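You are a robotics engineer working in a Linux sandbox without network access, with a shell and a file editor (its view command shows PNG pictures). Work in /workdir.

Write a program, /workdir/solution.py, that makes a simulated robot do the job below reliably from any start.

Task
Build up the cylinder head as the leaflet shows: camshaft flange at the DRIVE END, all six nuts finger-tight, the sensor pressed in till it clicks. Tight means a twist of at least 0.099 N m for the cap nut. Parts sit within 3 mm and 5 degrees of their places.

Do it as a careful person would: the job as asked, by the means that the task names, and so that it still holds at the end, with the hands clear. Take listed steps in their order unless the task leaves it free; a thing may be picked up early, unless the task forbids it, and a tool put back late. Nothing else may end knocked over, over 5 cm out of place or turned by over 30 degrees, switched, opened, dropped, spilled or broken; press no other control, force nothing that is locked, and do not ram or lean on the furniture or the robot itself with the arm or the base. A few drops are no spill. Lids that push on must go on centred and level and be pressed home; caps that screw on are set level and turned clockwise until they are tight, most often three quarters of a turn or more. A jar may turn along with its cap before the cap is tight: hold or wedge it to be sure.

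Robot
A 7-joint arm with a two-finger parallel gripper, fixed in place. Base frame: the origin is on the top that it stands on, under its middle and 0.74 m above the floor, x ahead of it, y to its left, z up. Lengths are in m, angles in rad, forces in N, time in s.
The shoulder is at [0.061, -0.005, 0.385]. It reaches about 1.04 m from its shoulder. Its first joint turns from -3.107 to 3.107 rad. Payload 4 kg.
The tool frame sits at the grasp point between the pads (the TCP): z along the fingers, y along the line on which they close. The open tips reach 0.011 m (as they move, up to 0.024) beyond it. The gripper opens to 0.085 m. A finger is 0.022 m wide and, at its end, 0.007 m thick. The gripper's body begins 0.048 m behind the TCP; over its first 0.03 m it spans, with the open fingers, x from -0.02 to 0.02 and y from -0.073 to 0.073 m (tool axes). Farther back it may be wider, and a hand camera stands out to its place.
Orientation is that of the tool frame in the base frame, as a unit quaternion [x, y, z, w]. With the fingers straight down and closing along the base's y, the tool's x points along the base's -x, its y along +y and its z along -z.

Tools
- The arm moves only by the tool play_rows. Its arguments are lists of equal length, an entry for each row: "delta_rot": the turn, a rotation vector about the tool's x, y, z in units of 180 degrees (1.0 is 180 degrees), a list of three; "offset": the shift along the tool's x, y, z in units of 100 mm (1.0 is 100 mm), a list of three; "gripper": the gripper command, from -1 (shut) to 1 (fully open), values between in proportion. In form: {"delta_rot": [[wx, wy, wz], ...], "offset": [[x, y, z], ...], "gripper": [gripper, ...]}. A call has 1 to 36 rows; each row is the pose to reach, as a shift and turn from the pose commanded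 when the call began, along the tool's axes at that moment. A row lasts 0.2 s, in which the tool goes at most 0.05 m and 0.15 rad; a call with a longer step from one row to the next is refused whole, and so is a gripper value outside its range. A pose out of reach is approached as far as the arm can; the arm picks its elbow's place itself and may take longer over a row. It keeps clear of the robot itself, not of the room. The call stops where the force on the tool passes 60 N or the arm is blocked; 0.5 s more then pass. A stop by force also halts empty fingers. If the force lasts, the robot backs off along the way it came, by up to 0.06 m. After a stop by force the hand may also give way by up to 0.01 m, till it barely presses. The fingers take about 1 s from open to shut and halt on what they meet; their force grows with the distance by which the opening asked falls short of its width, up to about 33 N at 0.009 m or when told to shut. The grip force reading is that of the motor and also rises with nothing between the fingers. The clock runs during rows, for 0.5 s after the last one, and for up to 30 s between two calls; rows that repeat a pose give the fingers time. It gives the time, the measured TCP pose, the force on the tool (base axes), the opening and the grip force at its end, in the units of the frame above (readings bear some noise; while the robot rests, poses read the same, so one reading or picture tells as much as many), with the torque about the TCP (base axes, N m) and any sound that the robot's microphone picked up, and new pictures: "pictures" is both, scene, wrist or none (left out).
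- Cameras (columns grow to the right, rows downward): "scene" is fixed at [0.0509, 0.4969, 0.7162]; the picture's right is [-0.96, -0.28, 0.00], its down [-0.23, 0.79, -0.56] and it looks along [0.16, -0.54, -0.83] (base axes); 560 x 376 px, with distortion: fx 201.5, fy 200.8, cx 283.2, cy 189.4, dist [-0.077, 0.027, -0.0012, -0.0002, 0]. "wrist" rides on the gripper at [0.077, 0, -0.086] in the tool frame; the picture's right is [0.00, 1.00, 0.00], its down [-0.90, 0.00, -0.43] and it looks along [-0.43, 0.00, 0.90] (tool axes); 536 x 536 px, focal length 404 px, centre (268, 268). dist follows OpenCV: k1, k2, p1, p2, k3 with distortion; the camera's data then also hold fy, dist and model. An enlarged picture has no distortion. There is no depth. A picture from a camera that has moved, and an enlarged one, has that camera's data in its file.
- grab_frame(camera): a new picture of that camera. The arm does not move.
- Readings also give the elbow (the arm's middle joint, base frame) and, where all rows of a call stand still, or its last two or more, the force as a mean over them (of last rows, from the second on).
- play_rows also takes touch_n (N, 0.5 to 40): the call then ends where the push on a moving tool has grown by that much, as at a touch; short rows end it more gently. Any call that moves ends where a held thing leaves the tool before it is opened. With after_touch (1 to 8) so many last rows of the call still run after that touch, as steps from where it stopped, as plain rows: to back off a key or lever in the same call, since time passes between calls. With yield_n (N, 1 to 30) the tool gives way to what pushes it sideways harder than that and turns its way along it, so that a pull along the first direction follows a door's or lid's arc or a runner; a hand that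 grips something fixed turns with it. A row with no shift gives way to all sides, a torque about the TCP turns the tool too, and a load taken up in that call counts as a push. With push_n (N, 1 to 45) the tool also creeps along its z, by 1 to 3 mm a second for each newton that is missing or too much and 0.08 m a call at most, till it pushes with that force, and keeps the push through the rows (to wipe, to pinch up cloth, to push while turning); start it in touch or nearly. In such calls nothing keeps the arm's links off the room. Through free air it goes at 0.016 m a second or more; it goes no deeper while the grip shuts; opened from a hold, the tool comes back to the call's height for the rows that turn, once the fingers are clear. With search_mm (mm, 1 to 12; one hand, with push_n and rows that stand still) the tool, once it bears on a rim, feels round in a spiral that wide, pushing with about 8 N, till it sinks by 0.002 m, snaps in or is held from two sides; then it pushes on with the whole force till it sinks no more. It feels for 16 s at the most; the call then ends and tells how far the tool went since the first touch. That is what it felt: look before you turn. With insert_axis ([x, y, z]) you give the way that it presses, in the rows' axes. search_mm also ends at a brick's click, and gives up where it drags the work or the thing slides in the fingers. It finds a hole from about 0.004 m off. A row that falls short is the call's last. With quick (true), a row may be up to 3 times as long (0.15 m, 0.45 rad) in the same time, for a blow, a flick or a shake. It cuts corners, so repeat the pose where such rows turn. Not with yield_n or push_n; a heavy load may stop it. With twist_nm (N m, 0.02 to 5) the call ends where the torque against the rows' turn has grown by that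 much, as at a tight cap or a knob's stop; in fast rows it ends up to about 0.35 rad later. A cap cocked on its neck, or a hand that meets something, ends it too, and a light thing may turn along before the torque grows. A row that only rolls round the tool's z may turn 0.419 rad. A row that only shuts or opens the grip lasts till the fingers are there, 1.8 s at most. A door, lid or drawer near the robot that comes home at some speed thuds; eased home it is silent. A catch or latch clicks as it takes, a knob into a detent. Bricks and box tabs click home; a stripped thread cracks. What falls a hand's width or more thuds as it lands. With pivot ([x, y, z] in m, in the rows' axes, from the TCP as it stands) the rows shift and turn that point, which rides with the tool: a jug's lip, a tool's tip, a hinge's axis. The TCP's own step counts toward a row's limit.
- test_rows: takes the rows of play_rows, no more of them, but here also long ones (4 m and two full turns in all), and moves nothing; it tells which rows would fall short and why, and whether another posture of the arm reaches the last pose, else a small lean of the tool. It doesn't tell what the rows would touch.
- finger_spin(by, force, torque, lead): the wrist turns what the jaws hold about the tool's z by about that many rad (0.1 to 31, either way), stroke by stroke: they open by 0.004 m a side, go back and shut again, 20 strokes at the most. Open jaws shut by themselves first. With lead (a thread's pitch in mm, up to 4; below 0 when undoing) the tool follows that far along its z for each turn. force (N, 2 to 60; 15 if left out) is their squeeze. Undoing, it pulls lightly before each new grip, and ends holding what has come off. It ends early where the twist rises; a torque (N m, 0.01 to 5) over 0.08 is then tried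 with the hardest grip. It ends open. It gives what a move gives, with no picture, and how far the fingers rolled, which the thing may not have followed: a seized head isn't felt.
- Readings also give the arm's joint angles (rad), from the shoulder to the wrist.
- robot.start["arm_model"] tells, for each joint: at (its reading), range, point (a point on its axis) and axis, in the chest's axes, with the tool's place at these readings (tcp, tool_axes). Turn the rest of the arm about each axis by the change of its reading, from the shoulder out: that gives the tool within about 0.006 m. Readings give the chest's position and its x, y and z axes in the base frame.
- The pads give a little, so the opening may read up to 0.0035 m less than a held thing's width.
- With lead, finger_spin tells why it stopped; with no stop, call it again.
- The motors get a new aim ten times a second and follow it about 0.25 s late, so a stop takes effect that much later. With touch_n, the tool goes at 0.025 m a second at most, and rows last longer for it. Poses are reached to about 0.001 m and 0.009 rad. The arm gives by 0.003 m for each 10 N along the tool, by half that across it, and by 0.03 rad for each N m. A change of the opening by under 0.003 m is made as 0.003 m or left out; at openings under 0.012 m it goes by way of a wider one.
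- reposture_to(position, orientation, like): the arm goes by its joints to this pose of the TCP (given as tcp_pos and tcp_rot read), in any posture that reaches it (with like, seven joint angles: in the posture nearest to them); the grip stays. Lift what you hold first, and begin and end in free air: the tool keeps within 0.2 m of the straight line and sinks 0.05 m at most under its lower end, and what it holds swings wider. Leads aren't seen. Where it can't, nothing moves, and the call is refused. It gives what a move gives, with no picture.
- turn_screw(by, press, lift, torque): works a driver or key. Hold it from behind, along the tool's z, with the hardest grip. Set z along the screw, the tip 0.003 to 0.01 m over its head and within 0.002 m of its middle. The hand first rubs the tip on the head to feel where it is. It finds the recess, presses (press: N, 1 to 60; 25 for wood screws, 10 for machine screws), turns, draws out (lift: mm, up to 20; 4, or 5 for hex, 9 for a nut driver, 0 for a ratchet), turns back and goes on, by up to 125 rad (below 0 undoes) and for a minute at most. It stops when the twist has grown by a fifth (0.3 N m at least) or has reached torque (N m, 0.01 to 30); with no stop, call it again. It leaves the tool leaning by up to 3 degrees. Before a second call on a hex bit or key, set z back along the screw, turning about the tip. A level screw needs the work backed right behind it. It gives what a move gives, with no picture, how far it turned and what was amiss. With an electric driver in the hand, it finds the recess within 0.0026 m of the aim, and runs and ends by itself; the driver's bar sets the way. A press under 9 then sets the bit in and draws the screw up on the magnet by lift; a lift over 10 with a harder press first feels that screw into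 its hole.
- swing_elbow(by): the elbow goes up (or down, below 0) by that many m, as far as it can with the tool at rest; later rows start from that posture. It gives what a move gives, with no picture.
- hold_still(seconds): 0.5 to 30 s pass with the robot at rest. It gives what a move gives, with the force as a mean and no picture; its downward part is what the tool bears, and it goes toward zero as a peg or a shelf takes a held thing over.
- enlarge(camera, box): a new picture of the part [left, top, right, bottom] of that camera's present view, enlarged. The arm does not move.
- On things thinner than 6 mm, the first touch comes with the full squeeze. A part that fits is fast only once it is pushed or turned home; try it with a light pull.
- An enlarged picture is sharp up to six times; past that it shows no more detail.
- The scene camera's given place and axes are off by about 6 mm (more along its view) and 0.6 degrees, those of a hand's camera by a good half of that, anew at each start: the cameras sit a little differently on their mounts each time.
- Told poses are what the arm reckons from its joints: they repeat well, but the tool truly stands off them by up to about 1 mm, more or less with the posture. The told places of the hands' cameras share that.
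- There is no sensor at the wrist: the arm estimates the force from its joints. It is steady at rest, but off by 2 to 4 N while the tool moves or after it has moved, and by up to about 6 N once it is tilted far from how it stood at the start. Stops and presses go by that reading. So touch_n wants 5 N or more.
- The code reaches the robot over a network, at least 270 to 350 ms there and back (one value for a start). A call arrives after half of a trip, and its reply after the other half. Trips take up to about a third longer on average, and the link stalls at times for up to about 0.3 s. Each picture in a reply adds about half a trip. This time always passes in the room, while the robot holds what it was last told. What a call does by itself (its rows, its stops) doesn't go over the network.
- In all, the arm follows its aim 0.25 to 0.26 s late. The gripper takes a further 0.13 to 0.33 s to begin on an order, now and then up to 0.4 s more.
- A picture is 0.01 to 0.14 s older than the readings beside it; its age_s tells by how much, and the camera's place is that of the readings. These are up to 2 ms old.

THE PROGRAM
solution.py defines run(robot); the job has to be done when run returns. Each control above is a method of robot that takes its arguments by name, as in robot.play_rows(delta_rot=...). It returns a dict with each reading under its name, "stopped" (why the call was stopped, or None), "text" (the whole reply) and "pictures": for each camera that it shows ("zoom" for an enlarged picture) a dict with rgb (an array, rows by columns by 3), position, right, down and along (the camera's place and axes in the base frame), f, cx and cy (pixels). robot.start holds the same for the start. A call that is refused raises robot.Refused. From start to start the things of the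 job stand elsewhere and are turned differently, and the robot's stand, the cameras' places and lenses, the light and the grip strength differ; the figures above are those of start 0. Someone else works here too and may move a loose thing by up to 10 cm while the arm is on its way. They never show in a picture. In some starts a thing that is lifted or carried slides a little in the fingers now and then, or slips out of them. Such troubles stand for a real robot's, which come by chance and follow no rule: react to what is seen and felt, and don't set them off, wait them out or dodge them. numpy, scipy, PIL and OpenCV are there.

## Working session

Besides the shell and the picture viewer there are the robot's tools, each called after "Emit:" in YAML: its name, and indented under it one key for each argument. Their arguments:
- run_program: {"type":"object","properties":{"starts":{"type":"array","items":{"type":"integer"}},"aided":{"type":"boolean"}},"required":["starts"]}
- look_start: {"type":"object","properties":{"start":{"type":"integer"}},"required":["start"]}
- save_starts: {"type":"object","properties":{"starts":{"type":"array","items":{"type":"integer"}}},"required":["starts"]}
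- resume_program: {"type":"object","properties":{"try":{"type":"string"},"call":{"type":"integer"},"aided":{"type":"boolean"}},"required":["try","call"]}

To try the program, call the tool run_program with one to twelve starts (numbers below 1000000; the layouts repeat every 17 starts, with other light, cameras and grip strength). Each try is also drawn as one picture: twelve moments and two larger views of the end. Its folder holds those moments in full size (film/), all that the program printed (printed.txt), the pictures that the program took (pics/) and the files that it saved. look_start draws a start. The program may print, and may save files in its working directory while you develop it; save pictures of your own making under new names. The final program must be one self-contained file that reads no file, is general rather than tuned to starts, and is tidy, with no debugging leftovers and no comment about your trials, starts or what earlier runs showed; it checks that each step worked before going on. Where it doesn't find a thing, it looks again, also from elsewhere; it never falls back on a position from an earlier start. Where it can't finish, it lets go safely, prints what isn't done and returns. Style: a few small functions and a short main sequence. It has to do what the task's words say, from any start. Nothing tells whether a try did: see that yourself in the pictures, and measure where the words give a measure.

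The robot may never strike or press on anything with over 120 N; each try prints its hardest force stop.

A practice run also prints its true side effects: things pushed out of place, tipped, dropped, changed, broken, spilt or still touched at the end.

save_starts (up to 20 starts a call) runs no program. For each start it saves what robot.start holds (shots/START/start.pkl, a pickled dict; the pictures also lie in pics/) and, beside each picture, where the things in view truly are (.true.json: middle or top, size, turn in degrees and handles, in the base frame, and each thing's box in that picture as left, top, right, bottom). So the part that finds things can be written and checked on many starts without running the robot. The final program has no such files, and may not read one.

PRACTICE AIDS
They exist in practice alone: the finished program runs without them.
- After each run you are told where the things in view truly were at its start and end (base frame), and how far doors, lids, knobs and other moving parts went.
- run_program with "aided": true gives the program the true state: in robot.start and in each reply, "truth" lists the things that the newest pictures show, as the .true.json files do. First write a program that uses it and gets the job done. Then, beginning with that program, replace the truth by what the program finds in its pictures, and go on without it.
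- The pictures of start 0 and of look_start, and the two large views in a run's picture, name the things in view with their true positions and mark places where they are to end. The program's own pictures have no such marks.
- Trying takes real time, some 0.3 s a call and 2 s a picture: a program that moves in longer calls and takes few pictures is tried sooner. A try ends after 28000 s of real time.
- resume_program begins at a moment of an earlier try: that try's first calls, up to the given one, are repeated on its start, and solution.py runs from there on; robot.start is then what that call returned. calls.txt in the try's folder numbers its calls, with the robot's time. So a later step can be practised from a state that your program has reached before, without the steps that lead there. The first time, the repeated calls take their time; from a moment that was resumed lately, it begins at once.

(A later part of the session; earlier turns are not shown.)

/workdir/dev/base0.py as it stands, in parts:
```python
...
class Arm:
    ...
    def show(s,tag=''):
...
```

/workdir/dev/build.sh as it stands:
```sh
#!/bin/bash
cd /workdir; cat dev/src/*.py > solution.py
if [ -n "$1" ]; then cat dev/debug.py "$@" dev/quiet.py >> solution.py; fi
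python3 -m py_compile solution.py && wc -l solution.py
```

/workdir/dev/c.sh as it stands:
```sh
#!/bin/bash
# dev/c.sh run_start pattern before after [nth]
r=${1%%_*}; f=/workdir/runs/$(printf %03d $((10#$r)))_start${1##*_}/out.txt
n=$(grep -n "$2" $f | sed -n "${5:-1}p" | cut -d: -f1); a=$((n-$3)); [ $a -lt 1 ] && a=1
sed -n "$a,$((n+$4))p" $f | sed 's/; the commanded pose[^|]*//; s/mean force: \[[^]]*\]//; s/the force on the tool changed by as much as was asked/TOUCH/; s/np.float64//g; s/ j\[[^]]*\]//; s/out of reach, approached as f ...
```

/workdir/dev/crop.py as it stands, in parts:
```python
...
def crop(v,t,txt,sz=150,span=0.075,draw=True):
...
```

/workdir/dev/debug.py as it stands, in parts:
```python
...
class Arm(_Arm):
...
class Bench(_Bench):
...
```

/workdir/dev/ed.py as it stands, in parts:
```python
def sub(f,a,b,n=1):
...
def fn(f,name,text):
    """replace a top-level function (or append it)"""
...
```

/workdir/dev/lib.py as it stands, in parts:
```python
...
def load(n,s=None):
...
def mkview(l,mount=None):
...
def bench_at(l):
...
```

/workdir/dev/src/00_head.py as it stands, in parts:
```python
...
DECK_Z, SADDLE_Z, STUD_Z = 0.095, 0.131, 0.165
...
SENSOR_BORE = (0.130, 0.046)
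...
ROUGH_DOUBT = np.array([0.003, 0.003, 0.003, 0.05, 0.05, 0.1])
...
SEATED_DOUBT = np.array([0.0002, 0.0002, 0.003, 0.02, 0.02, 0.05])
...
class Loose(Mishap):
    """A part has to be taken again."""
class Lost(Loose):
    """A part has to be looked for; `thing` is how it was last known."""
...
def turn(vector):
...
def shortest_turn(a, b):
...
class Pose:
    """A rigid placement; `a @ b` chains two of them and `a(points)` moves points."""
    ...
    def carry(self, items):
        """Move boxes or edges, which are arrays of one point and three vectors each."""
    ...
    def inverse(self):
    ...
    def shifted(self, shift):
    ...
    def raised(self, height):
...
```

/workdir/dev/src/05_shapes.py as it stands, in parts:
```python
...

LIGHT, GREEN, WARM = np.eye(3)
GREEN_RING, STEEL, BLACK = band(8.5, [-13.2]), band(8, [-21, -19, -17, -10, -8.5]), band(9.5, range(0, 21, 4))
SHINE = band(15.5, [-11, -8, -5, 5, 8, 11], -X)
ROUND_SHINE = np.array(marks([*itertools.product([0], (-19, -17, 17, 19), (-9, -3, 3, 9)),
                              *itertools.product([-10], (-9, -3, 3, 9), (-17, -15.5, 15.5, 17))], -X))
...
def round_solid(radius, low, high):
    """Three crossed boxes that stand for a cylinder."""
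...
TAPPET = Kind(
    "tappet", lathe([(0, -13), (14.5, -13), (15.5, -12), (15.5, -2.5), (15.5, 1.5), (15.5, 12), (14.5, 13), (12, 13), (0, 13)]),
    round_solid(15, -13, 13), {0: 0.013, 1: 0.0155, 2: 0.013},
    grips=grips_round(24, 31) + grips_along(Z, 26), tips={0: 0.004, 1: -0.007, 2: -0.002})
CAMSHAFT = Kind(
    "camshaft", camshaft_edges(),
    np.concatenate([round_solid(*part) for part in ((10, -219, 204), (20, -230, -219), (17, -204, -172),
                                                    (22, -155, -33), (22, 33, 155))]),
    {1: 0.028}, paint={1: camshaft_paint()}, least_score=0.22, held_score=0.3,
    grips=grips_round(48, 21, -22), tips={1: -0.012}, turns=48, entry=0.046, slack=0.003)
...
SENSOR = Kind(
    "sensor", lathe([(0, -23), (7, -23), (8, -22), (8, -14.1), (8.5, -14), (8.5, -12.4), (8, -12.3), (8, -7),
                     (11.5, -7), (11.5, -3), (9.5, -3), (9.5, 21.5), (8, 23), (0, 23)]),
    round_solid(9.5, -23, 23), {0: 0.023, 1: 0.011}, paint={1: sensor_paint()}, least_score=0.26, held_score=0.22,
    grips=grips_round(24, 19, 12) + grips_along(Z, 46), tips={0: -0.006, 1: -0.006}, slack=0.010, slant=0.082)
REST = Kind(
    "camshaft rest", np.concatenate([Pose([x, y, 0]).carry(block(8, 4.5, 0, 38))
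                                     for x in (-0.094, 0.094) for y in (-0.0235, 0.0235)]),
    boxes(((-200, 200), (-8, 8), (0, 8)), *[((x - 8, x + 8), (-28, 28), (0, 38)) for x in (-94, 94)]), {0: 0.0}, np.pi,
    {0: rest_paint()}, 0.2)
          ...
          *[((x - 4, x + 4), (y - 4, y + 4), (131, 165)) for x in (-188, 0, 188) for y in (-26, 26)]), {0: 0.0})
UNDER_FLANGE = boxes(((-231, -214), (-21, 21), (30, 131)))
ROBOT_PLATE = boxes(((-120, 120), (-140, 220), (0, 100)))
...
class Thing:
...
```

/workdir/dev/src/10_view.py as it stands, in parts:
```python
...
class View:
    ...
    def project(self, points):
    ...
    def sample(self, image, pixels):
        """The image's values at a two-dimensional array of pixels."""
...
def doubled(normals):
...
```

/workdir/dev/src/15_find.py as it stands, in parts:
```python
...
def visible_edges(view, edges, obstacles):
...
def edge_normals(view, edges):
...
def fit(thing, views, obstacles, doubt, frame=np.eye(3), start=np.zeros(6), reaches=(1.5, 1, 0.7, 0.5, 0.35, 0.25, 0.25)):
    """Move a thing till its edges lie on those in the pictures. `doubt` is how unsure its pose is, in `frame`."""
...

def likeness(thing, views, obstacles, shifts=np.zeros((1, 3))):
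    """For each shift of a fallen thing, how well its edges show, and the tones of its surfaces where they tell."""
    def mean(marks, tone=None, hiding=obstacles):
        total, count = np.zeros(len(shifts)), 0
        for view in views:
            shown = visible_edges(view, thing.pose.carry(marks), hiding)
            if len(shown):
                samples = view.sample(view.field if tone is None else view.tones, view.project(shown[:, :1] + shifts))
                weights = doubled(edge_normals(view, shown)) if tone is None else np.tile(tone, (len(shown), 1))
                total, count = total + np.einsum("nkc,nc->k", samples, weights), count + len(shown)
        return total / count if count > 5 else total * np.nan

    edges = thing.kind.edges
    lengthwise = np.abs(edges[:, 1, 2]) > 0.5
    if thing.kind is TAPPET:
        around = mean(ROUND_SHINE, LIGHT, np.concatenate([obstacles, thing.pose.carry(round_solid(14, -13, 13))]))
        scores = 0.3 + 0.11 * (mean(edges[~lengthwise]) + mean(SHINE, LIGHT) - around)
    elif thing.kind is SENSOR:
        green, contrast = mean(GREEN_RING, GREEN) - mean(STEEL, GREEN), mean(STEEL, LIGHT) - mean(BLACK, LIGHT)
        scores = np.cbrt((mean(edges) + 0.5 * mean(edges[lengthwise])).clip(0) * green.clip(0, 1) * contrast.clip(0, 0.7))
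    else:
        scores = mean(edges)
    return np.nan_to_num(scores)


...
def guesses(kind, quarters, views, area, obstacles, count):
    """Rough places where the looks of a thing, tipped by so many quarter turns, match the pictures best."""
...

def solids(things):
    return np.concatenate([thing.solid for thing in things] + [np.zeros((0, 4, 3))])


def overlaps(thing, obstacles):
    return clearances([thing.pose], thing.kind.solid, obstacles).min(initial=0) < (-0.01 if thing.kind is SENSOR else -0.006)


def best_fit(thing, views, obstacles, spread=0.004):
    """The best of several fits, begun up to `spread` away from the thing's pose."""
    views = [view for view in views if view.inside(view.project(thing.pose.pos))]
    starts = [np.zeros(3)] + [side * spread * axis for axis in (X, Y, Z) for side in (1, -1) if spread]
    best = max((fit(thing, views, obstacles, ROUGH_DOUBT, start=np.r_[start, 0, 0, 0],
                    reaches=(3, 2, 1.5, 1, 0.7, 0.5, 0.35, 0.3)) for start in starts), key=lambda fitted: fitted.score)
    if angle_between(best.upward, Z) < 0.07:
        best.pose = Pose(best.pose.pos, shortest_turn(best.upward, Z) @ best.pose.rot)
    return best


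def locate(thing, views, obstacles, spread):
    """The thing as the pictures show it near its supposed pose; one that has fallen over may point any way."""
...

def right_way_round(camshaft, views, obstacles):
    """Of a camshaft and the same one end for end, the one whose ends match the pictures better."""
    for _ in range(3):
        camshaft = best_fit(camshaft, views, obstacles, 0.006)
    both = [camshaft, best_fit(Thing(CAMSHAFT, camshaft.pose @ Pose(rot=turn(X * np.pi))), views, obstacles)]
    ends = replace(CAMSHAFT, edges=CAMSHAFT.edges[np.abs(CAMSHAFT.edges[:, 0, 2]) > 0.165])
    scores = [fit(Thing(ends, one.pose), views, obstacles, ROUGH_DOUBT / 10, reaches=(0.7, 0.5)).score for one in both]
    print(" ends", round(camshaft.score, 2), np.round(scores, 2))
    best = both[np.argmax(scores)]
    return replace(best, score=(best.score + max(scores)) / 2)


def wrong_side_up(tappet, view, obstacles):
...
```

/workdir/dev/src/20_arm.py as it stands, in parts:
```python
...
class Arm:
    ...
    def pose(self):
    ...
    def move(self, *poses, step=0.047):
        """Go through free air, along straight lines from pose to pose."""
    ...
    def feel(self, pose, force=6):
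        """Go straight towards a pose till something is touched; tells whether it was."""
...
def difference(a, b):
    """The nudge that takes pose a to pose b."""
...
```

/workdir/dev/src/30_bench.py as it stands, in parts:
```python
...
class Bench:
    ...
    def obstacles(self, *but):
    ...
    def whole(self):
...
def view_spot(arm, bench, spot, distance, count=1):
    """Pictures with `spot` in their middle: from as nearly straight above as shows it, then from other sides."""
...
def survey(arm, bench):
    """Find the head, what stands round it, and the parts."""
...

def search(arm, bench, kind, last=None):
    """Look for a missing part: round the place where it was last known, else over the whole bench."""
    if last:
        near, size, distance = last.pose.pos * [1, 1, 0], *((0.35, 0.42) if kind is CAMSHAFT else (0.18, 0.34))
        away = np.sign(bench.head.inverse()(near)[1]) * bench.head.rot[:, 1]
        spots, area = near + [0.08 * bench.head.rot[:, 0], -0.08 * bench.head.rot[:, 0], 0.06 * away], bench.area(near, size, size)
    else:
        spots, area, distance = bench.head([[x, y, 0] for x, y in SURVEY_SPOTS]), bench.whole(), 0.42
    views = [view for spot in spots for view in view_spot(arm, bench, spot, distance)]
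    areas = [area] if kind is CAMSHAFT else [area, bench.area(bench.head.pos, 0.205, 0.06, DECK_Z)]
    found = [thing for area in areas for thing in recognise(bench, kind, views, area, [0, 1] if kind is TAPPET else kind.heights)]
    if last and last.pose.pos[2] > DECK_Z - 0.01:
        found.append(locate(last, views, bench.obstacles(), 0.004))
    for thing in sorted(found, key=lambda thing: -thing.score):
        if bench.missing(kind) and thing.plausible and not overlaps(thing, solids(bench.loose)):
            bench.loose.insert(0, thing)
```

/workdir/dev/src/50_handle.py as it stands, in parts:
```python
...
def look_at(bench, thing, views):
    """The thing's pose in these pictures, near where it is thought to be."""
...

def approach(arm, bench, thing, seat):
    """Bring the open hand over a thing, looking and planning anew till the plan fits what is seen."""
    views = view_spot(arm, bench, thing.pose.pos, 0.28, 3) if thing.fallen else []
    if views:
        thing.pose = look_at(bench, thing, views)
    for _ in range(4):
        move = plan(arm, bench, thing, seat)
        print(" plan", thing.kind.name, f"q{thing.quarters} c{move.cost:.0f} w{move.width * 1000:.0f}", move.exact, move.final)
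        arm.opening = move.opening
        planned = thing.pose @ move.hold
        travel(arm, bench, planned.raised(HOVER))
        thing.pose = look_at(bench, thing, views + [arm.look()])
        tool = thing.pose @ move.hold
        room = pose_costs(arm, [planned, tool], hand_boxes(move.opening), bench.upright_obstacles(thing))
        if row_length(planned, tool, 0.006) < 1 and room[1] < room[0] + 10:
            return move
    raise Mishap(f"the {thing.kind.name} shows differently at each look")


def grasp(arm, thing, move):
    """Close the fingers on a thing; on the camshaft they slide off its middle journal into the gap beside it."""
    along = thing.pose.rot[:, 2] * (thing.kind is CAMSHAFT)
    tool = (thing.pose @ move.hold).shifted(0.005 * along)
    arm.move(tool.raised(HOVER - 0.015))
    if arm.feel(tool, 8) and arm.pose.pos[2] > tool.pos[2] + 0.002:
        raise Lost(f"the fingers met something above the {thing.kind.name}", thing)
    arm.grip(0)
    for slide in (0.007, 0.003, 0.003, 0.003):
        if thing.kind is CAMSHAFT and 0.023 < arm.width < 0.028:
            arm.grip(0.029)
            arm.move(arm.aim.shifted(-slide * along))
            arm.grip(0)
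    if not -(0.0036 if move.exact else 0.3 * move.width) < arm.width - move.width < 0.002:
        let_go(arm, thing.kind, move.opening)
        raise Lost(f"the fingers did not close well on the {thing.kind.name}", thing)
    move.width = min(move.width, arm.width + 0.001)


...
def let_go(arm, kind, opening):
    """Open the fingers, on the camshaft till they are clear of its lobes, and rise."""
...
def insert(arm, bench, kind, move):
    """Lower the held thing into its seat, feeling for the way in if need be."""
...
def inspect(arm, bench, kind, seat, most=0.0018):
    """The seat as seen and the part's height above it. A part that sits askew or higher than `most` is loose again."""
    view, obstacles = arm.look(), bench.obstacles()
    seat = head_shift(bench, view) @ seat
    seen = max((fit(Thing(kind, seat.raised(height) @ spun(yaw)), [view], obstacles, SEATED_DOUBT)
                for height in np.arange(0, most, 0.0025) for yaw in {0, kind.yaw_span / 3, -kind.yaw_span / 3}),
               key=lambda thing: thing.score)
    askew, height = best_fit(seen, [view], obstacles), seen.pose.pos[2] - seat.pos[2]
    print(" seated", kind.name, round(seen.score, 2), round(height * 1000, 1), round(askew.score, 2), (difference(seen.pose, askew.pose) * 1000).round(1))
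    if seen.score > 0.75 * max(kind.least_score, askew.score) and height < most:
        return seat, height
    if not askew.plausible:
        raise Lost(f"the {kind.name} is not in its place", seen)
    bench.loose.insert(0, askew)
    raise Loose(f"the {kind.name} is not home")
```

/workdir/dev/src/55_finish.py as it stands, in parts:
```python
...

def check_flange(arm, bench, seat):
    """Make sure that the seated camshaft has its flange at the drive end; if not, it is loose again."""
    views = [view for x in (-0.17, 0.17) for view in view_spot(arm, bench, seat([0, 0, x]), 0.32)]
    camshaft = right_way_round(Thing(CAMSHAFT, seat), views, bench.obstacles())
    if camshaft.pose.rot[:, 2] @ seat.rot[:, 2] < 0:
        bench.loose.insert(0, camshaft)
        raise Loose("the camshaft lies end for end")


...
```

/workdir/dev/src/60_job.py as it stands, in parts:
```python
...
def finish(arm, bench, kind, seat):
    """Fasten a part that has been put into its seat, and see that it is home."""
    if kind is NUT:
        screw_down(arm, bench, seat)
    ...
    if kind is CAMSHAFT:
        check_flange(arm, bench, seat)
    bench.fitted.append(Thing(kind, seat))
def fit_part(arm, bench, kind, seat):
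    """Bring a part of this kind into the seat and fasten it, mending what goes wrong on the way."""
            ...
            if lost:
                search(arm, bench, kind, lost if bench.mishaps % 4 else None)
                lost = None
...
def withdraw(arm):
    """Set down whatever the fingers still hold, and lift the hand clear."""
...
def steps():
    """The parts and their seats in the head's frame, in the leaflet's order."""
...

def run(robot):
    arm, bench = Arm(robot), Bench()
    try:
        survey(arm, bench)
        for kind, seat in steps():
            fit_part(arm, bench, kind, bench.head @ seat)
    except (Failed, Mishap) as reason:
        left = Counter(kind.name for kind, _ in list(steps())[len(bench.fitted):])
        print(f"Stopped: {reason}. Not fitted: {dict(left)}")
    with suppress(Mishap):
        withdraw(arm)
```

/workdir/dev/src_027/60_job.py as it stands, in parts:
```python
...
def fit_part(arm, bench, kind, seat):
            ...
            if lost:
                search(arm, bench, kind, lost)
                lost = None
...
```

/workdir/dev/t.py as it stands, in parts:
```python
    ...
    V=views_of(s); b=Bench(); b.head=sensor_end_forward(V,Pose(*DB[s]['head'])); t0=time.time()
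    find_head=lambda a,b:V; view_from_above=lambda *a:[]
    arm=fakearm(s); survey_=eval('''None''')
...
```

View /workdir/dev/a.png

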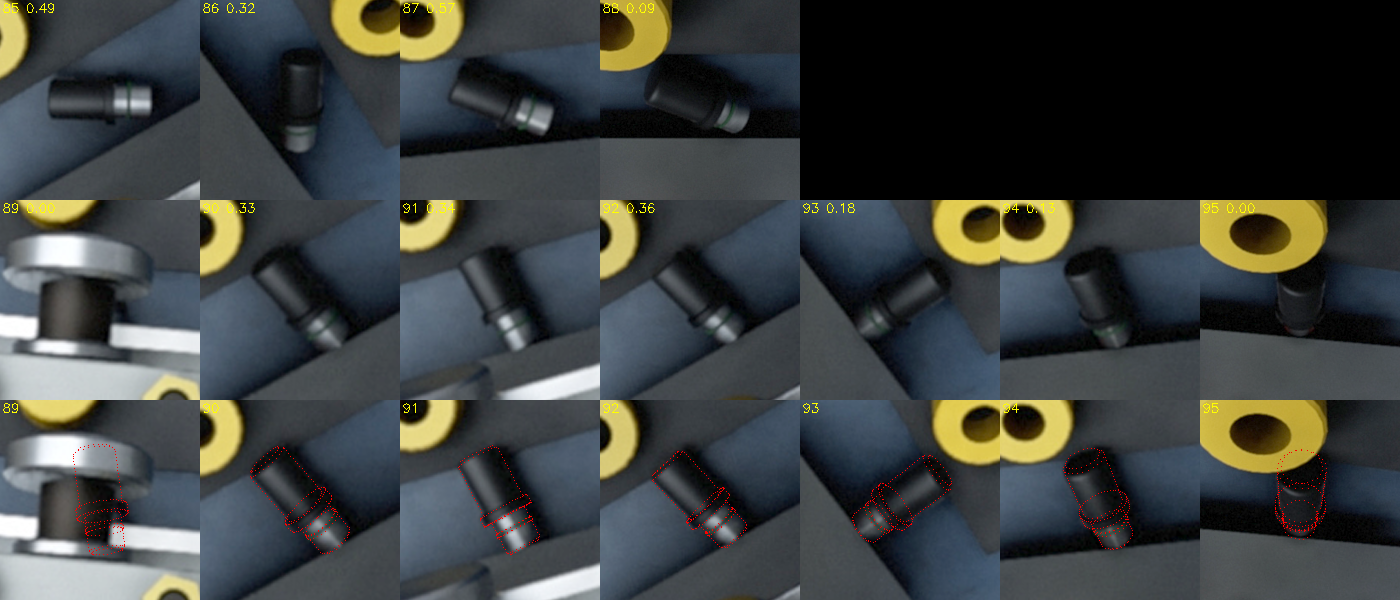

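```bash
cd /workdir && export OMP_NUM_THREADS=1 OPENBLAS_NUM_THREADS=1 && cat > /tmp/e.py <<'E'
exec(open('/workdir/dev/ed.py').read())
fn('15','likeness','''
def mean_over(marks, views, obstacles, tone=None, shifts=np.zeros((1, 3))):
    """For each shift, the mean of a tone, or else of the edge strength, over the marks in sight; NaN if too few are."""
    total, count = np.zeros(len(shifts)), 0
    for view in views:
        shown = visible_edges(view, marks, obstacles)
        if len(shown):
            samples = view.sample(view.field if tone is None else view.tones, view.project(shown[:, :1] + shifts))
            weights = doubled(edge_normals(view, shown)) if tone is None else np.tile(tone, (len(shown), 1))
            total, count = total + np.einsum("nkc,nc->k", samples, weights), count + len(shown)
    return total / count if count > 5 else total * np.nan


def likeness(thing, views, obstacles, shifts=np.zeros((1, 3))):
    """For each shift of a fallen thing, how well its edges show, and the tones of its surfaces where they tell."""
    def mean(marks, tone=None, behind=NOTHING):
        return mean_over(thing.pose.carry(marks), views, np.concatenate([obstacles, thing.pose.carry(behind)]), tone, shifts)

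    edges = thing.kind.edges
    lengthwise = np.abs(edges[:, 1, 2]) > 0.5
    if thing.kind is TAPPET:
        contrast = mean(SHINE, LIGHT) - mean(ROUND_SHINE, LIGHT, round_solid(14, -13, 13))
        scores = 0.3 + 0.11 * (mean(edges[~lengthwise]) + contrast)
    elif thing.kind is SENSOR:
        flange = round_solid(11, -7, -3)
        green = mean(GREEN_RING, GREEN, flange) - mean(STEEL, GREEN, flange)
        contrast = mean(STEEL, LIGHT, flange) - mean(BLACK, LIGHT)
        scores = np.cbrt((mean(edges) + 0.5 * mean(edges[lengthwise])).clip(0) * green.clip(0, 1) * contrast.clip(0, 0.7))
    else:
        scores = mean(edges)
    return np.nan_to_num(scores) * (not overlaps(thing, obstacles))
''')
fn('15','solids','''
def solids(things):
    return np.concatenate([thing.solid for thing in things] + [NOTHING])
''')
sub('05','UNDER_FLANGE =','NOTHING = np.zeros((0, 4, 3))\nUNDER_FLANGE =')
sub('15','(-0.01 if thing.kind is SENSOR else -0.006)','(-0.01 if thing.fallen else -0.006)')
E
python3 /tmp/e.py; cat > /tmp/s33b.py <<'E'
exec(open('/workdir/dev/crop.py').read())
L=load(30,33)
for n,idx in ((88,(85,86,87,88)),(95,(92,93,94,95)),(102,(99,100,101,102)),(110,(107,108,109,110))):
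    b=bench_at(L[n]); t=[t for t in b.loose if t.kind is SENSOR][0]; ob=b.obstacles(t); V=[mkview(L[i]) for i in idx]
    f=locate(t,V,ob,0)
    print([round(float(likeness(t,[v],ob)[0]),2) for v in V],round(f.score,2),(difference(t.pose,f.pose)*1000).round())
for r,S in ((28,(21,23,25,27,17,22,29,32)),(30,(19,18,30,33,49,43,45,37,24,34,44))):
  for s in S:
    L=load(r,s); o=[]
    for i,l in enumerate(L[:-1]):
        if 'approach' in l['tag']:
            b=bench_at(l); T=[t for t in b.loose if t.kind is SENSOR and t.quarters==0]
            if T and len(b.fitted)==18:
                v=mkview(l); ob=b.obstacles(T[0]); f=best_fit(T[0],[v],ob)
                o.append(f'{f.score:.2f}:{np.exp(mean_over(f.pose.carry(BLACK),[v],ob,LIGHT)[0])-10:.0f}')
    print(s,o,flush=True)
E
python3 /tmp/s33b.py
```

```text
[0.49, 0.37, 0.57, 0.12] 0.46 [ 0. -0. -0. -0.  0. -2.]
[0.36, 0.24, 0.27, 0.0] 0.27 [-0.  0. -0.  0. -0. -0.]
[0.38, 0.29, 0.26, 0.0] 0.29 [-0.  0. -0.  0.  1.  0.]
[0.32, 0.23, 0.35, 0.0] 0.28 [-0.  0. -0. -2. 11.  1.]
21 ['0.41:14']
23 ['0.41:16']
25 ['0.42:16']
27 ['0.44:10']
17 ['0.36:11']
22 ['0.41:22']
29 ['0.37:14']
32 ['0.13:78', '0.07:nan', '0.11:40', '0.14:165', '0.15:72', '0.27:146', '0.12:42', '0.13:38', '0.14:41', '0.13:39', '0.14:47']
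19 ['0.37:11']
18 ['0.38:17']
30 ['0.50:10']
33 ['0.00:nan', '0.42:40', '0.10:17', '0.15:82', '0.41:44', '0.00:nan', '0.43:51', '0.43:48', '0.42:45', '0.30:nan', '0.43:42', '0.14:52', '0.00:nan', '0.29:174', '0.00:nan', '0.46:73', '0.47:46', '0.00:nan']
49 ['0.39:13']
43 ['0.39:13']
45 ['0.33:9']
37 ['0.36:10']
24 ['0.38:10']
34 ['0.34:12']
44 ['0.37:13']
```

```bash
cd /workdir && export OMP_NUM_THREADS=1 OPENBLAS_NUM_THREADS=1 && for k in tappet camshaft "bearing cap" nut sensor; do echo "$k: $(cat runs/028_*/out.txt runs/030_*/out.txt | grep " seated $k" | sed "s/ seated $k //" | awk '{print $3"/"$1}' | sort -n | head -8 | tr '\n' ' ')"; done; cat > /tmp/s33c.py <<'E'
exec(open('/workdir/dev/crop.py').read())
for r,S in ((28,(21,23,25,27,17,22,29)),(30,(19,18,30,49,43,45,37,24,34,44))):
  for s in S:
    L=load(r,s); o=[]
    for i in (-3,-2):
        l=L[i]; b=bench_at(l); v=mkview(l); ob=b.obstacles(); f=best_fit(Thing(SENSOR,b.head@Pose([*SENSOR_BORE,0.104])),[v],ob)
        o.append(f'{f.score:.2f}:{np.exp(mean_over(f.pose.carry(BLACK),[v],ob,LIGHT)[0])-10:.0f}')
    l=L[-4]; v=mkview(l); f=fit(Thing(SENSOR,b.head@Pose([*SENSOR_BORE,0.104])),[v],ob,SEATED_DOUBT)
    print(s,o,'empty',f'{f.score:.2f}:{np.exp(mean_over(f.pose.carry(BLACK),[v],ob,LIGHT)[0])-10:.0f}',flush=True)
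E
python3 /tmp/s33c.py; W=140 dev/c.sh 30_48 'plan camshaft' 1 44 | grep -v "travel<view\|view_spot$"; grep -n "ends" runs/030_*/out.txt | awk -F: '{printf "%s%s;", substr($1,15,2),$3} END {print ""}' | sed 's/ ends//g'
```

```text
tappet: 0.54/0.51 0.56/0.52 0.58/0.56 0.59/0.54 0.59/0.59 0.6/0.56 0.6/0.58 0.6/0.59 
camshaft: 0.38/0.38 0.38/0.38 0.38/0.38 0.39/0.37 0.39/0.38 0.39/0.38 0.39/0.39 0.39/0.39 
bearing cap: 0.59/0.56 0.59/0.58 0.6/0.58 0.6/0.58 0.6/0.59 0.6/0.6 0.61/0.55 0.61/0.57 
nut: 0.51/0.5 0.52/0.51 0.54/0.51 0.54/0.51 0.54/0.52 0.54/0.57 0.55/0.53 0.55/0.54 
sensor: 0.48/0.46 0.48/0.47 0.49/0.47 0.49/0.48 0.49/0.48 0.49/0.48 0.5/0.48 0.5/0.48 
21 ['0.50:15', '0.53:18'] empty 0.15:82
23 ['0.49:14', '0.52:14'] empty 0.16:78
25 ['0.49:16', '0.53:18'] empty 0.17:77
27 ['0.52:16', '0.51:12'] empty 0.10:53
17 ['0.49:12', '0.51:13'] empty 0.13:65
22 ['0.50:19', '0.52:19'] empty 0.15:96
29 ['0.50:19', '0.53:15'] empty 0.23:39
19 ['0.48:13', '0.52:13'] empty 0.15:83
18 ['0.50:15', '0.52:15'] empty 0.17:77
30 ['0.51:13', '0.52:9'] empty 0.12:64
49 ['0.49:10', '0.51:10'] empty 0.15:59
43 ['0.48:10', '0.50:10'] empty 0.16:59
45 ['0.48:9', '0.51:11'] empty 0.14:62
37 ['0.51:12', '0.52:9'] empty 0.14:77
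24 ['0.49:12', '0.52:14'] empty 0.14:88
34 ['0.50:11', '0.51:13'] empty 0.13:60
44 ['0.51:22', '0.53:14'] empty 0.11:50
 seated tappet 0.59 1.0 0.59 [ 0.3  0.4  0.8 10.4 -7.1  5.8]
 plan camshaft q1 c10 w21 True True
  [125] travel<approach  n25 t276 H[24.8,-164.6,102.0] L0 F[0,0,0] w37.3 e11 
  [126] raise_elbow<travel swing_elbow [-0.1,0.9,0.3,1.6,-0.4,0.7,-1.7] t277 H[25.3,-164.6,102.0] L0 F[0,1,0] w37.3 e6 OOR: row 1
  [127] pic 38 approach
 look camshaft [(0.41)] [-0. -0.  1.  0. -0.  1.]
  [128] move<grasp  n1 t279 H[20.4,-164.2,87.9] L0 F[1,1,0] w37.3 e6 
  [129] feel<grasp touch_n=8 n5 t282 H[20.5,-164.4,46.8] L0 F[1,0,0] w37.3 e6 
  [130] grip<grasp  n1 t283 H[20.5,-165.0,47.3] L0 F[3,0,0] w25.6 e6 
  [131] grip<grasp  n1 t285 H[20.5,-164.1,46.9] L0 F[2,0,0] w29.2 e6 
  [132] move<grasp  n1 t286 H[25.6,-165.2,47.7] L0 F[0,-2,0] w29.2 e6 
  [133] grip<grasp  n1 t287 H[25.9,-164.9,48.1] L0 F[-2,-1,1] w21.2 e6 
  [134] travel<carry  n32 t295 H[-21.1,-0.4,209.2] L0 F[1,1,-12] w21.2 e-7 
  [135] pic 39 insert
 held camshaft 0.37 [-0.1  0.3 -0.   0.3  9.3  5.3]
  [136] move<insert  n1 t296 H[-21.7,0.6,198.3] L1 F[1,0,-10] w21.2 e-7 
  [137] feel<insert touch_n=6 n6 t300 H[-21.7,-0.1,144.9] L0 F[2,1,-9] w21.2 e-6 stopped in row 6: TOUCH
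 left 1.2
  [138] grip<let_go  n1 t302 H[-21.4,-0.7,145.2] L0 F[2,0,0] w59.9 e-6 
  [139] move<let_go  n2 t303 H[-21.8,-0.1,200.1] L0 F[1,1,-1] w59.9 e-6 
  [140] pic 40 inspect
 seated camshaft 0.4 0.3 0.41 [ 0.2  0.2  0.1 -2.4  2.4  0.5]
 ends 0.39 [0.24 0.37]
the camshaft lies end for end; trying again
  [145] fit_part<run  n2 t314 H[143.9,19.5,394.7] L25 F[1,0,0] w84.8 e-2 
 plan camshaft q1 c17 w21 True True
  [146] travel<approach  n8 t317 H[23.1,0.6,196.9] L0 F[1,1,0] w37.3 e-8 
  [147] pic 43 approach
 look camshaft [(0.41)] [ 0. -0.  1.  0. -0.  2.]
  [148] move<grasp  n1 t319 H[17.4,-0.4,184.0] L0 F[1,1,0] w37.3 e-8 
  [149] feel<grasp touch_n=8 n4 t321 H[18.3,-0.6,153.8] L0 F[1,1,1] w37.3 e-8 stopped in row 4: TOUCH
the fingers met something above the camshaft; trying again
  [150] fit_part<run  n2 t322 H[18.0,-0.2,208.9] L0 F[1,0,-1] w37.3 e-8 
 ends 0.11 [0.07 0.08]
 ends 0.04 [0.04 0.04]
 ends 0.08 [0.04 0.06]
18 0.4 [0.39 0.21];18 0.3 [0.19 0.15];18 0.27 [0.13 0.15];18 0.44 [0.4  0.23];19 0.42 [0.39 0.21];19 0.31 [0.19 0.12];19 0.32 [0.14 0.17];19 0.42 [0.4  0.22];24 0.42 [0.39 0.2 ];24 0.32 [0.13 0.16];24 0.32 [0.19 0.14];24 0.42 [0.4  0.23];30 0.42 [0.39 0.22];30 0.25 [0.21 0.13];30 0.25 [0.13 0.16];30 0.42 [0.38 0.2 ];33 0.4 [0.39 0.24];33 0.32 [0.15 0.17];33 0.29 [0.19 0.15];33 0.43 [0.4  0.22];34 0.41 [0.39 0.21];34 0.31 [0.19 0.14];34 0.32 [0.15 0.16];34 0.41 [0.38 0.21];37 0.42 [0.39 0.23];37 0.26 [0.17 0.12];37 0.3 [0.14 0.16];37 0.41 [0.38 0.25];43 0.41 [0.38 0.23];43 0.32 [0.19 0.14];43 0.33 [0.13 0.15];43 0.42 [0.38 0.21];44 0.43 [0.4  0.28];44 0.32 [0.17 0.14];44 0.33 [0.18 0.17];44 0.43 [0.39 0.25];45 0.39 [0.39 0.19];45 0.25 [0.2  0.12];45 0.23 [0.12 0.18];45 0.42 [0.38 0.19];48 0.28 [0.24 0.25];48 0.26 [0.21 0.18];48 0.25 [0.16 0.19];48 0.39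 [0.24 0.37];48 0.11 [0.07 0.08];48 0.04 [0.04 0.04];48 0.08 [0.04 0.06];48 0.2 [0.17 0.22];48 0.04 [0.02 0.02];48 0.06 [0.09 0.11];48 0.13 [0.07 0.09];48 0.23 [0.21 0.15];48 0.15 [0.06 0.08];48 0.12 [0.19 0.12];48 0.08 [0.09 0.08];48 0.15 [0.18 0.13];48 0.12 [0.18 0.12];48 0.07 [0.09 0.07];48 0.11 [0.12 0.11];48 0.12 [0.19 0.12];48 0.07 [0.09 0.06];48 0.08 [0.09 0.08];49 0.42 [0.38 0.21];49 0.27 [0.15 0.16];49 0.31 [0.13 0.15];49 0.43 [0.38 0.2 ];
```

```bash
cd /workdir && export OMP_NUM_THREADS=1 OPENBLAS_NUM_THREADS=1 && cat > /tmp/s48.py <<'E'
exec(open('/workdir/dev/crop.py').read())
L=load(30,48); n=[i for i,l in enumerate(L) if 'approach' in l['tag']][0]
V=[mkview(l,L[n]['mount']) for l in L[:n]]; b=bench_at(L[n]); cam=[t for t in b.loose if t.kind is CAMSHAFT][0]
H=b.head.inverse()
print('truth',H([0.524,-0.169,0.034]),'found',H(cam.pose.pos),b.head.rot.T@cam.pose.rot[:,2],cam.score)
b.loose=[]; b.fixtures=[t for t in b.fixtures if t.kind is not REST]; ob=b.obstacles()
for g in guesses(CAMSHAFT,1,V,b.whole(),ob,6):
    t=right_way_round(g,V,ob)
    print(H(g.pose.pos),(b.head.rot.T@g.pose.rot[:,2]).round(2),round(g.score,2),'->',H(t.pose.pos),(b.head.rot.T@t.pose.rot[:,2]).round(2),round(t.score,2))
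E
python3 /tmp/s48.py; grep -n "look camshaft" runs/030_start48/out.txt | head -3
```

```text
truth [-0.0086 -0.1646  0.034 ] found [ 0.0035 -0.1647  0.0347] [-1.     -0.0009  0.    ] 0.3221692064996964
 ends 0.28 [0.24 0.25]
[ 0.0045 -0.157   0.0295] [1. 0. 0.] 1.03 -> [ 0.0035 -0.1647  0.0347] [-1. -0.  0.] 0.32
 ends 0.26 [0.2  0.19]
[-0.0345 -0.157   0.0295] [-1.  0.  0.] 0.77 -> [-0.0328 -0.1536  0.036 ] [-1. -0.  0.] 0.23
 ends 0.25 [0.16 0.19]
[ 0.0396 -0.157   0.0295] [-1.  0.  0.] 0.77 -> [ 0.0394 -0.1544  0.0349] [ 1. -0. -0.] 0.22
 ends 0.24 [0.11 0.18]
[-0.0696 -0.157   0.0295] [1. 0. 0.] 0.61 -> [-0.0688 -0.1536  0.0348] [-1. -0.  0.] 0.21
 ends 0.23 [0.17 0.24]
[-0.1827 -0.157   0.0295] [-1.  0.  0.] 0.59 -> [-0.1843 -0.1648  0.0351] [ 1. -0. -0.] 0.27
 ends 0.23 [0.18 0.14]
[ 0.0786 -0.157   0.0295] [1. 0. 0.] 0.57 -> [ 0.0756 -0.1533  0.0347] [ 1.  0. -0.] 0.21
172: look camshaft [np.float64(0.41)] [-0. -0.  1.  0. -0.  1.]
199: look camshaft [np.float64(0.41)] [ 0. -0.  1.  0. -0.  2.]
216: look camshaft [np.float64(0.39)] [-0.  0.  0.  0. -0. -1.]
```

```bash
cd /workdir && export OMP_NUM_THREADS=1 OPENBLAS_NUM_THREADS=1 && cat > /tmp/e.py <<'E'
exec(open('/workdir/dev/ed.py').read())
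sub('15','''        best.pose = Pose(best.pose.pos, shortest_turn(best.upward, Z) @ best.pose.rot)
''','''        best.pose = Pose(best.pose.pos, shortest_turn(best.upward, Z) @ best.pose.rot)
    if best.kind is SENSOR and not mean_over(best.pose.carry(BLACK), views, obstacles, LIGHT)[0] < BLACK_TONE:
        best.score = 0.0
''')
sub('05','LIGHT, GREEN, WARM = np.eye(3)\n','LIGHT, GREEN, WARM = np.eye(3)\nBLACK_TONE = 3.8\n')
sub('05','least_score=0.26','least_score=0.22')
fn('15','right_way_round','''
def right_way_round(camshaft, views, obstacles):
    """Of a camshaft and the same one end for end, the one whose ends match the pictures better."""
    fits = [camshaft]
    for spread in (0.011, 0.006, 0.011, 0.006, 0.003):
        fits.append(best_fit(Thing(CAMSHAFT, fits[-1].pose @ Pose(rot=turn(X * np.pi))), views, obstacles, spread))
    ends = replace(CAMSHAFT, edges=CAMSHAFT.edges[np.abs(CAMSHAFT.edges[:, 0, 2]) > 0.165])
    scores = [fit(Thing(ends, one.pose), views, obstacles, ROUGH_DOUBT / 10, reaches=(0.7, 0.5)).score for one in fits[-2:]]
    print(" ends", round(fits[-1].score, 2), np.round(scores, 2))
    best = fits[-2:][np.argmax(scores)]
    return replace(best, score=(best.score + max(scores)) / 2)
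''')
fn('55','check_flange','''
def check_flange(arm, bench, seat):
    """Make sure that the seated camshaft has its flange at the drive end; if not, it is loose again."""
    camshaft = see_both_ends(arm, bench, Thing(CAMSHAFT, seat))
    if camshaft.pose.rot[:, 2] @ seat.rot[:, 2] < 0:
        bench.loose.insert(0, camshaft)
        raise Loose("the camshaft lies end for end")
''')
sub('50','''def approach(arm, bench, thing, seat):''','''def see_both_ends(arm, bench, camshaft):
    views = [view for end in (-0.17, 0.17) for view in view_spot(arm, bench, camshaft.pose(end * Z), 0.32)]
    return right_way_round(camshaft, views, bench.obstacles(camshaft))


def approach(arm, bench, thing, seat):''')
sub('50','''        thing.pose = look_at(bench, thing, views)
    for _''','''        thing.pose = look_at(bench, thing, views)
    if thing.kind is CAMSHAFT:
        seen = see_both_ends(arm, bench, thing)
        if seen.score < 1.3 * CAMSHAFT.least_score:
            raise Lost("the camshaft is not where it was", thing)
        thing.pose = seen.pose
    for _''')
sub('50','''    tool = (thing.pose @ move.hold).shifted(0.005 * along)''','''    tool = (thing.pose @ move.hold).shifted(0.005 * along * (thing.pose.pos[2] < DECK_Z))''')
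sub('50','''    if not -(0.0036 if move.exact else 0.3 * move.width) < arm.width - move.width < 0.002:
        let_go(arm, thing.kind, move.opening)
        raise Lost(f"the fingers did not close well on the {thing.kind.name}", thing)
    move.width = min(move.width, arm.width + 0.001)
''','''    closed_well = -(0.0036 if move.exact else 0.3 * move.width) < arm.width - move.width < 0.002
    move.width = min(move.width, arm.width + 0.001)
    if not closed_well or arm.feel(arm.aim.raised(0.008), 25):
        let_go(arm, thing.kind, move.opening)
        raise Lost(f"the {thing.kind.name} did not come up with the fingers", thing)
''')
sub('50','if seen.score > 0.75 * max(kind.least_score, askew.score) and height < most:','if askew.plausible and seen.score > 0.75 * askew.score and height < most:')
sub('30','''def search(arm, bench, kind, last=None):
    """Look for a missing part: round the place where it was last known, else over the whole bench."""
    if last:''','''def search(arm, bench, kind, last=None):
    """Look for a missing part: round the place where it was last known, and now and then over the whole bench."""
    if last and bench.mishaps % 4:''')
sub('60','search(arm, bench, kind, lost if bench.mishaps % 4 else None)','search(arm, bench, kind, lost)')
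E
python3 /tmp/e.py && python3 /tmp/s48.py 2>&1 | head -5; grep -h -B3 "slipped out" runs/02[78]_*/out.txt runs/030_*/out.txt | grep "left the tool" | sed 's/.*\] \([a-z_<]*\) .* n\([0-9]*\) t[0-9]* H\(\[[^]]*\]\).*stopped in row \([0-9]*\).*/\1 \4\/\2 \3/' | tr '\n' ';'
```

```text
truth [-0.0086 -0.1646  0.034 ] found [ 0.0035 -0.1647  0.0347] [-1.     -0.0009  0.    ] 0.3221692064996964
 ends 0.4 [0.4  0.25]
[ 0.0045 -0.157   0.0295] [1. 0. 0.] 1.03 -> [ 0.0035 -0.165   0.0346] [ 1.  0. -0.] 0.42
 ends 0.26 [0.19 0.19]
[-0.0345 -0.157   0.0295] [-1.  0.  0.] 0.77 -> [-0.0328 -0.1545  0.035 ] [-1.  0.  0.] 0.22
travel<carry 5/23 [-396.1,-110.5,89.6];travel<carry 12/25 [75.7,-119.4,91.0];travel<carry 4/22 [353.6,-81.0,80.1];travel<carry 5/10 [-415.3,-17.4,70.2];travel<carry 9/20 [-204.9,-119.6,96.3];travel<carry 4/19 [-245.0,-120.1,90.7];travel<carry 5/31 [405.6,-47.6,69.4];travel<carry 13/13 [-299.7,-182.4,38.8];travel<carry 4/24 [-455.1,-134.3,91.0];travel<carry 4/19 [-322.6,-211.7,90.6];travel<carry 15/21 [43.3,-116.1,112.3];travel<carry 11/27 [-222.2,-121.0,89.4];travel<carry 5/20 [-320.1,-77.8,91.6];travel<carry 5/32 [431.2,-56.0,80.7];travel<carry 5/22 [-433.1,-77.0,90.0];travel<carry 5/19 [-26.7,-102.1,148.0];travel<carry 8/12 [242.6,-74.4,168.6];travel<carry 10/22 [-151.9,-143.8,119.3];travel<carry 4/13 [-245.4,6.5,191.1];travel<carry 7/24 [-320.5,-111.5,99.3];travel<carry 6/19 [-220.1,-117.2,119.5];travel<carry 5/18 [67.4,110.6,89.2];travel<carry 4/15 [295.1,-66.4,89.7];travel<carry 5/18 [294.3,-54.6,89.9];travel<carry 5/11 [304.0,-27.5,91.7];move<carry 2/2 [-267.7,10.3,58.9];travel<carry 3/6 [188.2,39.4,189.6];travel<carry 5/26 [-381.1,-32.9,90.1];travel<carry 17/26 [-96.9,-124.6,139.4];
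```

```bash
cd /workdir && cp -r dev/src dev/src_030 && sed -i '/^ *print(" /d' dev/src/*.py && grep -n "print(" dev/src/*.py && cat >> dev/debug.py <<'E'
def _wrap(name,show):
    f=globals()[name]
    def g(*a,**k):
        r=f(*a,**k)
        if sys._getframe(1).f_code.co_name not in ('<genexpr>','<listcomp>','find') : print(' '+show(r,*a))
        return r
    globals()[name]=g
def _mm(v): return str((np.asarray(v)*1000).round().astype(int).tolist()).replace(' ','')
def _H(t): h=SEEN['bench'].head; return f"{t.kind.name} q{t.quarters} {_mm(h.inverse()(t.pose.pos))} ax{_mm(h.rot.T@t.pose.rot[:,2]/10)} s{t.score:.2f}"
_wrap('plan',lambda m,arm,b,t,seat:f"plan {_H(t)} c{m.cost:.0f} w{m.width*1000:.0f} {m.exact} {m.final}")
_wrap('locate',lambda r,t,*a:f"locate {_H(r)} d{_mm(difference(t.pose,r.pose))}")
_wrap('find',lambda r,k,*a:f"find {k.name}: "+'; '.join(_H(t)[len(k.name):] for t in r))
_wrap('right_way_round',lambda r,t,*a:f"ends {_H(r)}")
_wrap('correct_hold',lambda r,arm,b,k,m,v:f"held {_mm(m.hold.pos)}")
_wrap('inspect',lambda r,arm,b,k,*a:f"seated {k.name} {r[1]*1000:.1f}")
_wrap('run_nut_down',lambda r,*a:f"tight {r}")
E
python3 - <<'E'
exec(open('/workdir/dev/ed.py').read())
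fn('60','run','''
def run(robot):
    arm, bench = Arm(robot), Bench()
    try:
        survey(arm, bench)
        for kind, seat in steps():
            fit_part(arm, bench, kind, bench.head @ seat)
        print("The cylinder head is built up.")
    except Exception as reason:
        left = Counter(kind.name for kind, _ in list(steps())[len(bench.fitted):])
        print(f"Stopped: {reason}. Not fitted: {dict(left)}")
    with suppress(Mishap):
        withdraw(arm)
''')
sub('60','    except Exception as reason:','    except (Failed, Mishap) as reason:')
E
dev/build.sh dev/none.py
export OMP_NUM_THREADS=1 OPENBLAS_NUM_THREADS=1; (timeout 560 python3 dev/t.py 0 2 4 5 9 13 > /tmp/t1.txt 2>&1 &  timeout 560 python3 dev/t.py 16 1 8 12 14 15 > /tmp/t2.txt 2>&1; wait); cat /tmp/t1.txt /tmp/t2.txt | cut -c1-220
```

```text
dev/src/60_job.py:29:            print(f"{mishap}; putting it down")
dev/src/60_job.py:78:            print(f"{mishap}; trying again")
dev/src/60_job.py:113:        print(f"Stopped: {reason}. Not fitted: {dict(left)}")
1766 solution.py
Traceback (most recent call last):
  File "<string>", line 812, in call
AttributeError: 'Fake' object has no attribute 'play_rows'

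During handling of the above exception, another exception occurred:

Traceback (most recent call last):
  File "/workdir/dev/t.py", line 8, in <module>
    SURVEY(arm,b)
    ~~~~~~^^^^^^^
  File "<string>", line 1085, in survey
  File "<string>", line 1052, in view_spot
  File "<string>", line 1030, in travel
  File "<string>", line 873, in play
  File "<string>", line 813, in call
AttributeError: 'Fake' object has no attribute 'Refused'
Traceback (most recent call last):
  File "<string>", line 812, in call
AttributeError: 'Fake' object has no attribute 'play_rows'

During handling of the above exception, another exception occurred:

Traceback (most recent call last):
  File "/workdir/dev/t.py", line 8, in <module>
    SURVEY(arm,b)
    ~~~~~~^^^^^^^
  File "<string>", line 1085, in survey
  File "<string>", line 1052, in view_spot
  File "<string>", line 1030, in travel
  File "<string>", line 873, in play
  File "<string>", line 813, in call
AttributeError: 'Fake' object has no attribute 'Refused'
```

```bash
cd /workdir && sed -i 's/view_from_above/view_spot/g' dev/t.py && export OMP_NUM_THREADS=1 OPENBLAS_NUM_THREADS=1; (timeout 560 python3 dev/t.py 0 2 4 5 9 13 > /tmp/t1.txt 2>&1 &  timeout 560 python3 dev/t.py 16 1 8 12 14 15 > /tmp/t2.txt 2>&1; wait); cat /tmp/t1.txt /tmp/t2.txt | cut -c1-220
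```

```text
0 [0, 0, 0, 0, 0] ['leaflet', 'sensor stand', 'camshaft rest'] 37s
2 [0, 0, 0, 0, 0] ['leaflet', 'sensor stand', 'camshaft rest'] 42s
4 [0, 0, 0, 0, 0] ['leaflet', 'sensor stand', 'camshaft rest'] 44s
5 [0, 0, 0, 0, 0] ['leaflet', 'sensor stand', 'camshaft rest'] 41s
9 [0, 0, 0, 0, 0] ['leaflet', 'sensor stand', 'camshaft rest'] 39s
13 [0, 0, 0, 0, 0] ['leaflet', 'sensor stand', 'camshaft rest'] 29s
16 [0, 0, 0, 1, 0] ['leaflet', 'sensor stand', 'camshaft rest'] 42s
1 [0, 0, 0, 0, 0] ['leaflet', 'sensor stand', 'camshaft rest'] 42s
8 [0, 0, 0, 0, 0] ['leaflet', 'sensor stand', 'camshaft rest'] 37s
12 [0, 0, 0, 0, 0] ['leaflet', 'sensor stand', 'camshaft rest'] 41s
14 [0, 0, 0, 0, 0] ['leaflet', 'sensor stand', 'camshaft rest'] 36s
15 [0, 0, 0, 0, 0] ['leaflet', 'sensor stand', 'camshaft rest'] 38s
```

```bash
cd /workdir && W=150 dev/c.sh 30_19 'look sensor' 0 110 | grep -v "view_spot\|raise_elbow\|fit_part<" | head -60
```

```text
 look sensor [(0.44), (0.45)] [ 0. -0.  0.  0. -0. -4.]
there is no room to take the sensor; trying again
 look sensor [(0.44), (0.43)] [-0.  0.  0.  0. -0. 14.]
there is no room to take the sensor; trying again
 look sensor [(0.47), (0.47)] [ 0. -0.  0. -0.  0. -2.]
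 plan sensor q1 c69 w0 True False
  [672] travel<approach  n16 t1773 H[-82.9,94.6,96.1] L21 F[1,0,0] w0.0 e4 
  [673] pic 93 approach
 look sensor [(0.47), (0.46)] [ 0. -0. -0. -0. -0. -1.]
there is no room to take the sensor; trying again
 look sensor [(0.48), (0.48)] [ 5. -1. -1.  0. -0. 64.]
 plan sensor q1 c62 w0 True False
  [687] travel<approach  n10 t1821 H[-82.5,93.9,96.6] L18 F[1,0,1] w0.0 e-2 
  [688] pic 100 approach
 look sensor [(0.45), (0.45)] [ 0. -0. -0.  1.  5. -0.]
  [689] feel<shove touch_n=8 n6 t1830 H[-81.8,92.8,40.8] L18 F[0,-1,0] w0.0 e5 
  [690] feel<shove touch_n=12 n12 t1835 H[35.9,93.5,42.9] L18 F[0,-1,5] w0.0 e-6 
  [691] move<shove  n2 t1836 H[36.1,93.3,96.3] L18 F[0,0,0] w0.0 e-7 
 look sensor [(0.55), (0.54)] [   3.   -5.   -0.    1.    5. -185.]
 plan sensor q1 c43 w50 False False
  [699] travel<approach  n10 t1857 H[45.7,87.1,81.1] L7 F[-1,1,0] w66.2 e4 
  [700] pic 104 approach
 look sensor [(0.53), (0.53)] [  0.   0.  -0.  -3. -10.  -1.]
  [701] move<grasp  n1 t1864 H[45.9,86.9,66.4] L8 F[0,0,0] w66.2 e5 
  [702] feel<grasp touch_n=8 n4 t1866 H[46.8,87.1,26.9] L8 F[1,0,-1] w66.2 e7 
  [703] grip<grasp  n1 t1869 H[45.9,87.6,27.2] L7 F[0,0,1] w47.9 e7 
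  [704] travel<carry  n36 t1877 H[-344.0,-120.3,78.9] L8 F[0,0,-1] w47.9 e8 
  [705] travel<carry  n3 t1878 H[-343.9,-160.1,50.5] L8 F[0,0,0] w47.9 e9 
  [706] feel<set_aside touch_n=6 n3 t1880 H[-344.9,-160.4,33.3] L8 F[0,0,0] w47.5 e9 stopped in row 3: TOUCH
  [707] grip<let_go  n1 t1882 H[-344.7,-160.6,33.6] L8 F[0,0,0] w59.0 e9 
  [708] move<let_go  n2 t1883 H[-344.0,-160.9,89.2] L8 F[0,-1,-1] w59.0 e9 
 look sensor [(0.61), (0.62)] [  2.   5.  -2.   1.  -2. 298.]
 plan sensor q1 c23 w19 True False
  [715] travel<approach  n20 t1904 H[-318.7,-159.0,88.5] L47 F[3,0,0] w34.9 e26 
  [717] pic 108 approach
 look sensor [(0.64), (0.64)] [ -0.  -0.  -0.  -0. -27.   6.]
  [718] move<grasp  n1 t1914 H[-319.3,-158.0,72.9] L47 F[2,0,0] w34.9 e6 
  [719] feel<grasp touch_n=8 n4 t1917 H[-319.5,-158.3,32.5] L47 F[3,-1,-1] w34.9 e6 
  [720] grip<grasp  n1 t1919 H[-319.3,-158.3,32.8] L47 F[1,0,0] w18.7 e7 
  [721] travel<carry  n17 t1923 H[-369.1,-169.3,68.6] L50 F[0,0,1] w18.7 e-7 
  [722] feel<set_aside touch_n=6 n3 t1925 H[-368.9,-169.7,46.7] L50 F[0,1,3] w18.7 e-7 stopped in row 3: TOUCH
  [723] grip<let_go  n1 t1927 H[-368.9,-169.7,46.6] L50 F[0,0,2] w29.5 e-7 
  [724] move<let_go  n2 t1928 H[-368.8,-169.8,102.6] L50 F[0,0,1] w29.5 e-7 
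 plan sensor q0 c5 w19 True True
  [725] travel<approach  n12 t1932 H[-363.5,-150.0,111.6] L0 F[1,0,0] w35.6 e-15 
  [727] pic 109 approach
 look sensor [(0.38), (0.37)] [ -2.   0.  -1.   0.   2. -11.]
  [728] move<grasp  n1 t1936 H[-364.1,-148.8,95.7] L0 F[-1,0,0] w35.6 e-5 
  [729] feel<grasp touch_n=8 n4 t1939 H[-363.8,-149.0,56.4] L0 F[0,0,0] w35.6 e-4 
  [730] grip<grasp  n1 t1940 H[-363.7,-149.0,56.5] L0 F[0,0,0] w18.7 e-4 
  [731] travel<carry  n20 t1945 H[129.8,46.3,167.7] L0 F[0,0,-1] w18.7 e1 
  [732] pic 110 insert
 held sensor 0.31 [ 0.3 -0.5 -0.1  0.9 -0.9 -0.2]
  [733] move<insert  n1 t1947 H[130.7,45.6,155.3] L0 F[1,0,0] w18.7 e1 
  [734] feel<insert touch_n=6 n3 t1949 H[130.5,45.5,133.8] L0 F[1,-1,2] w18.7 e1 stopped in row 3: TOUCH
 left 1.5
```

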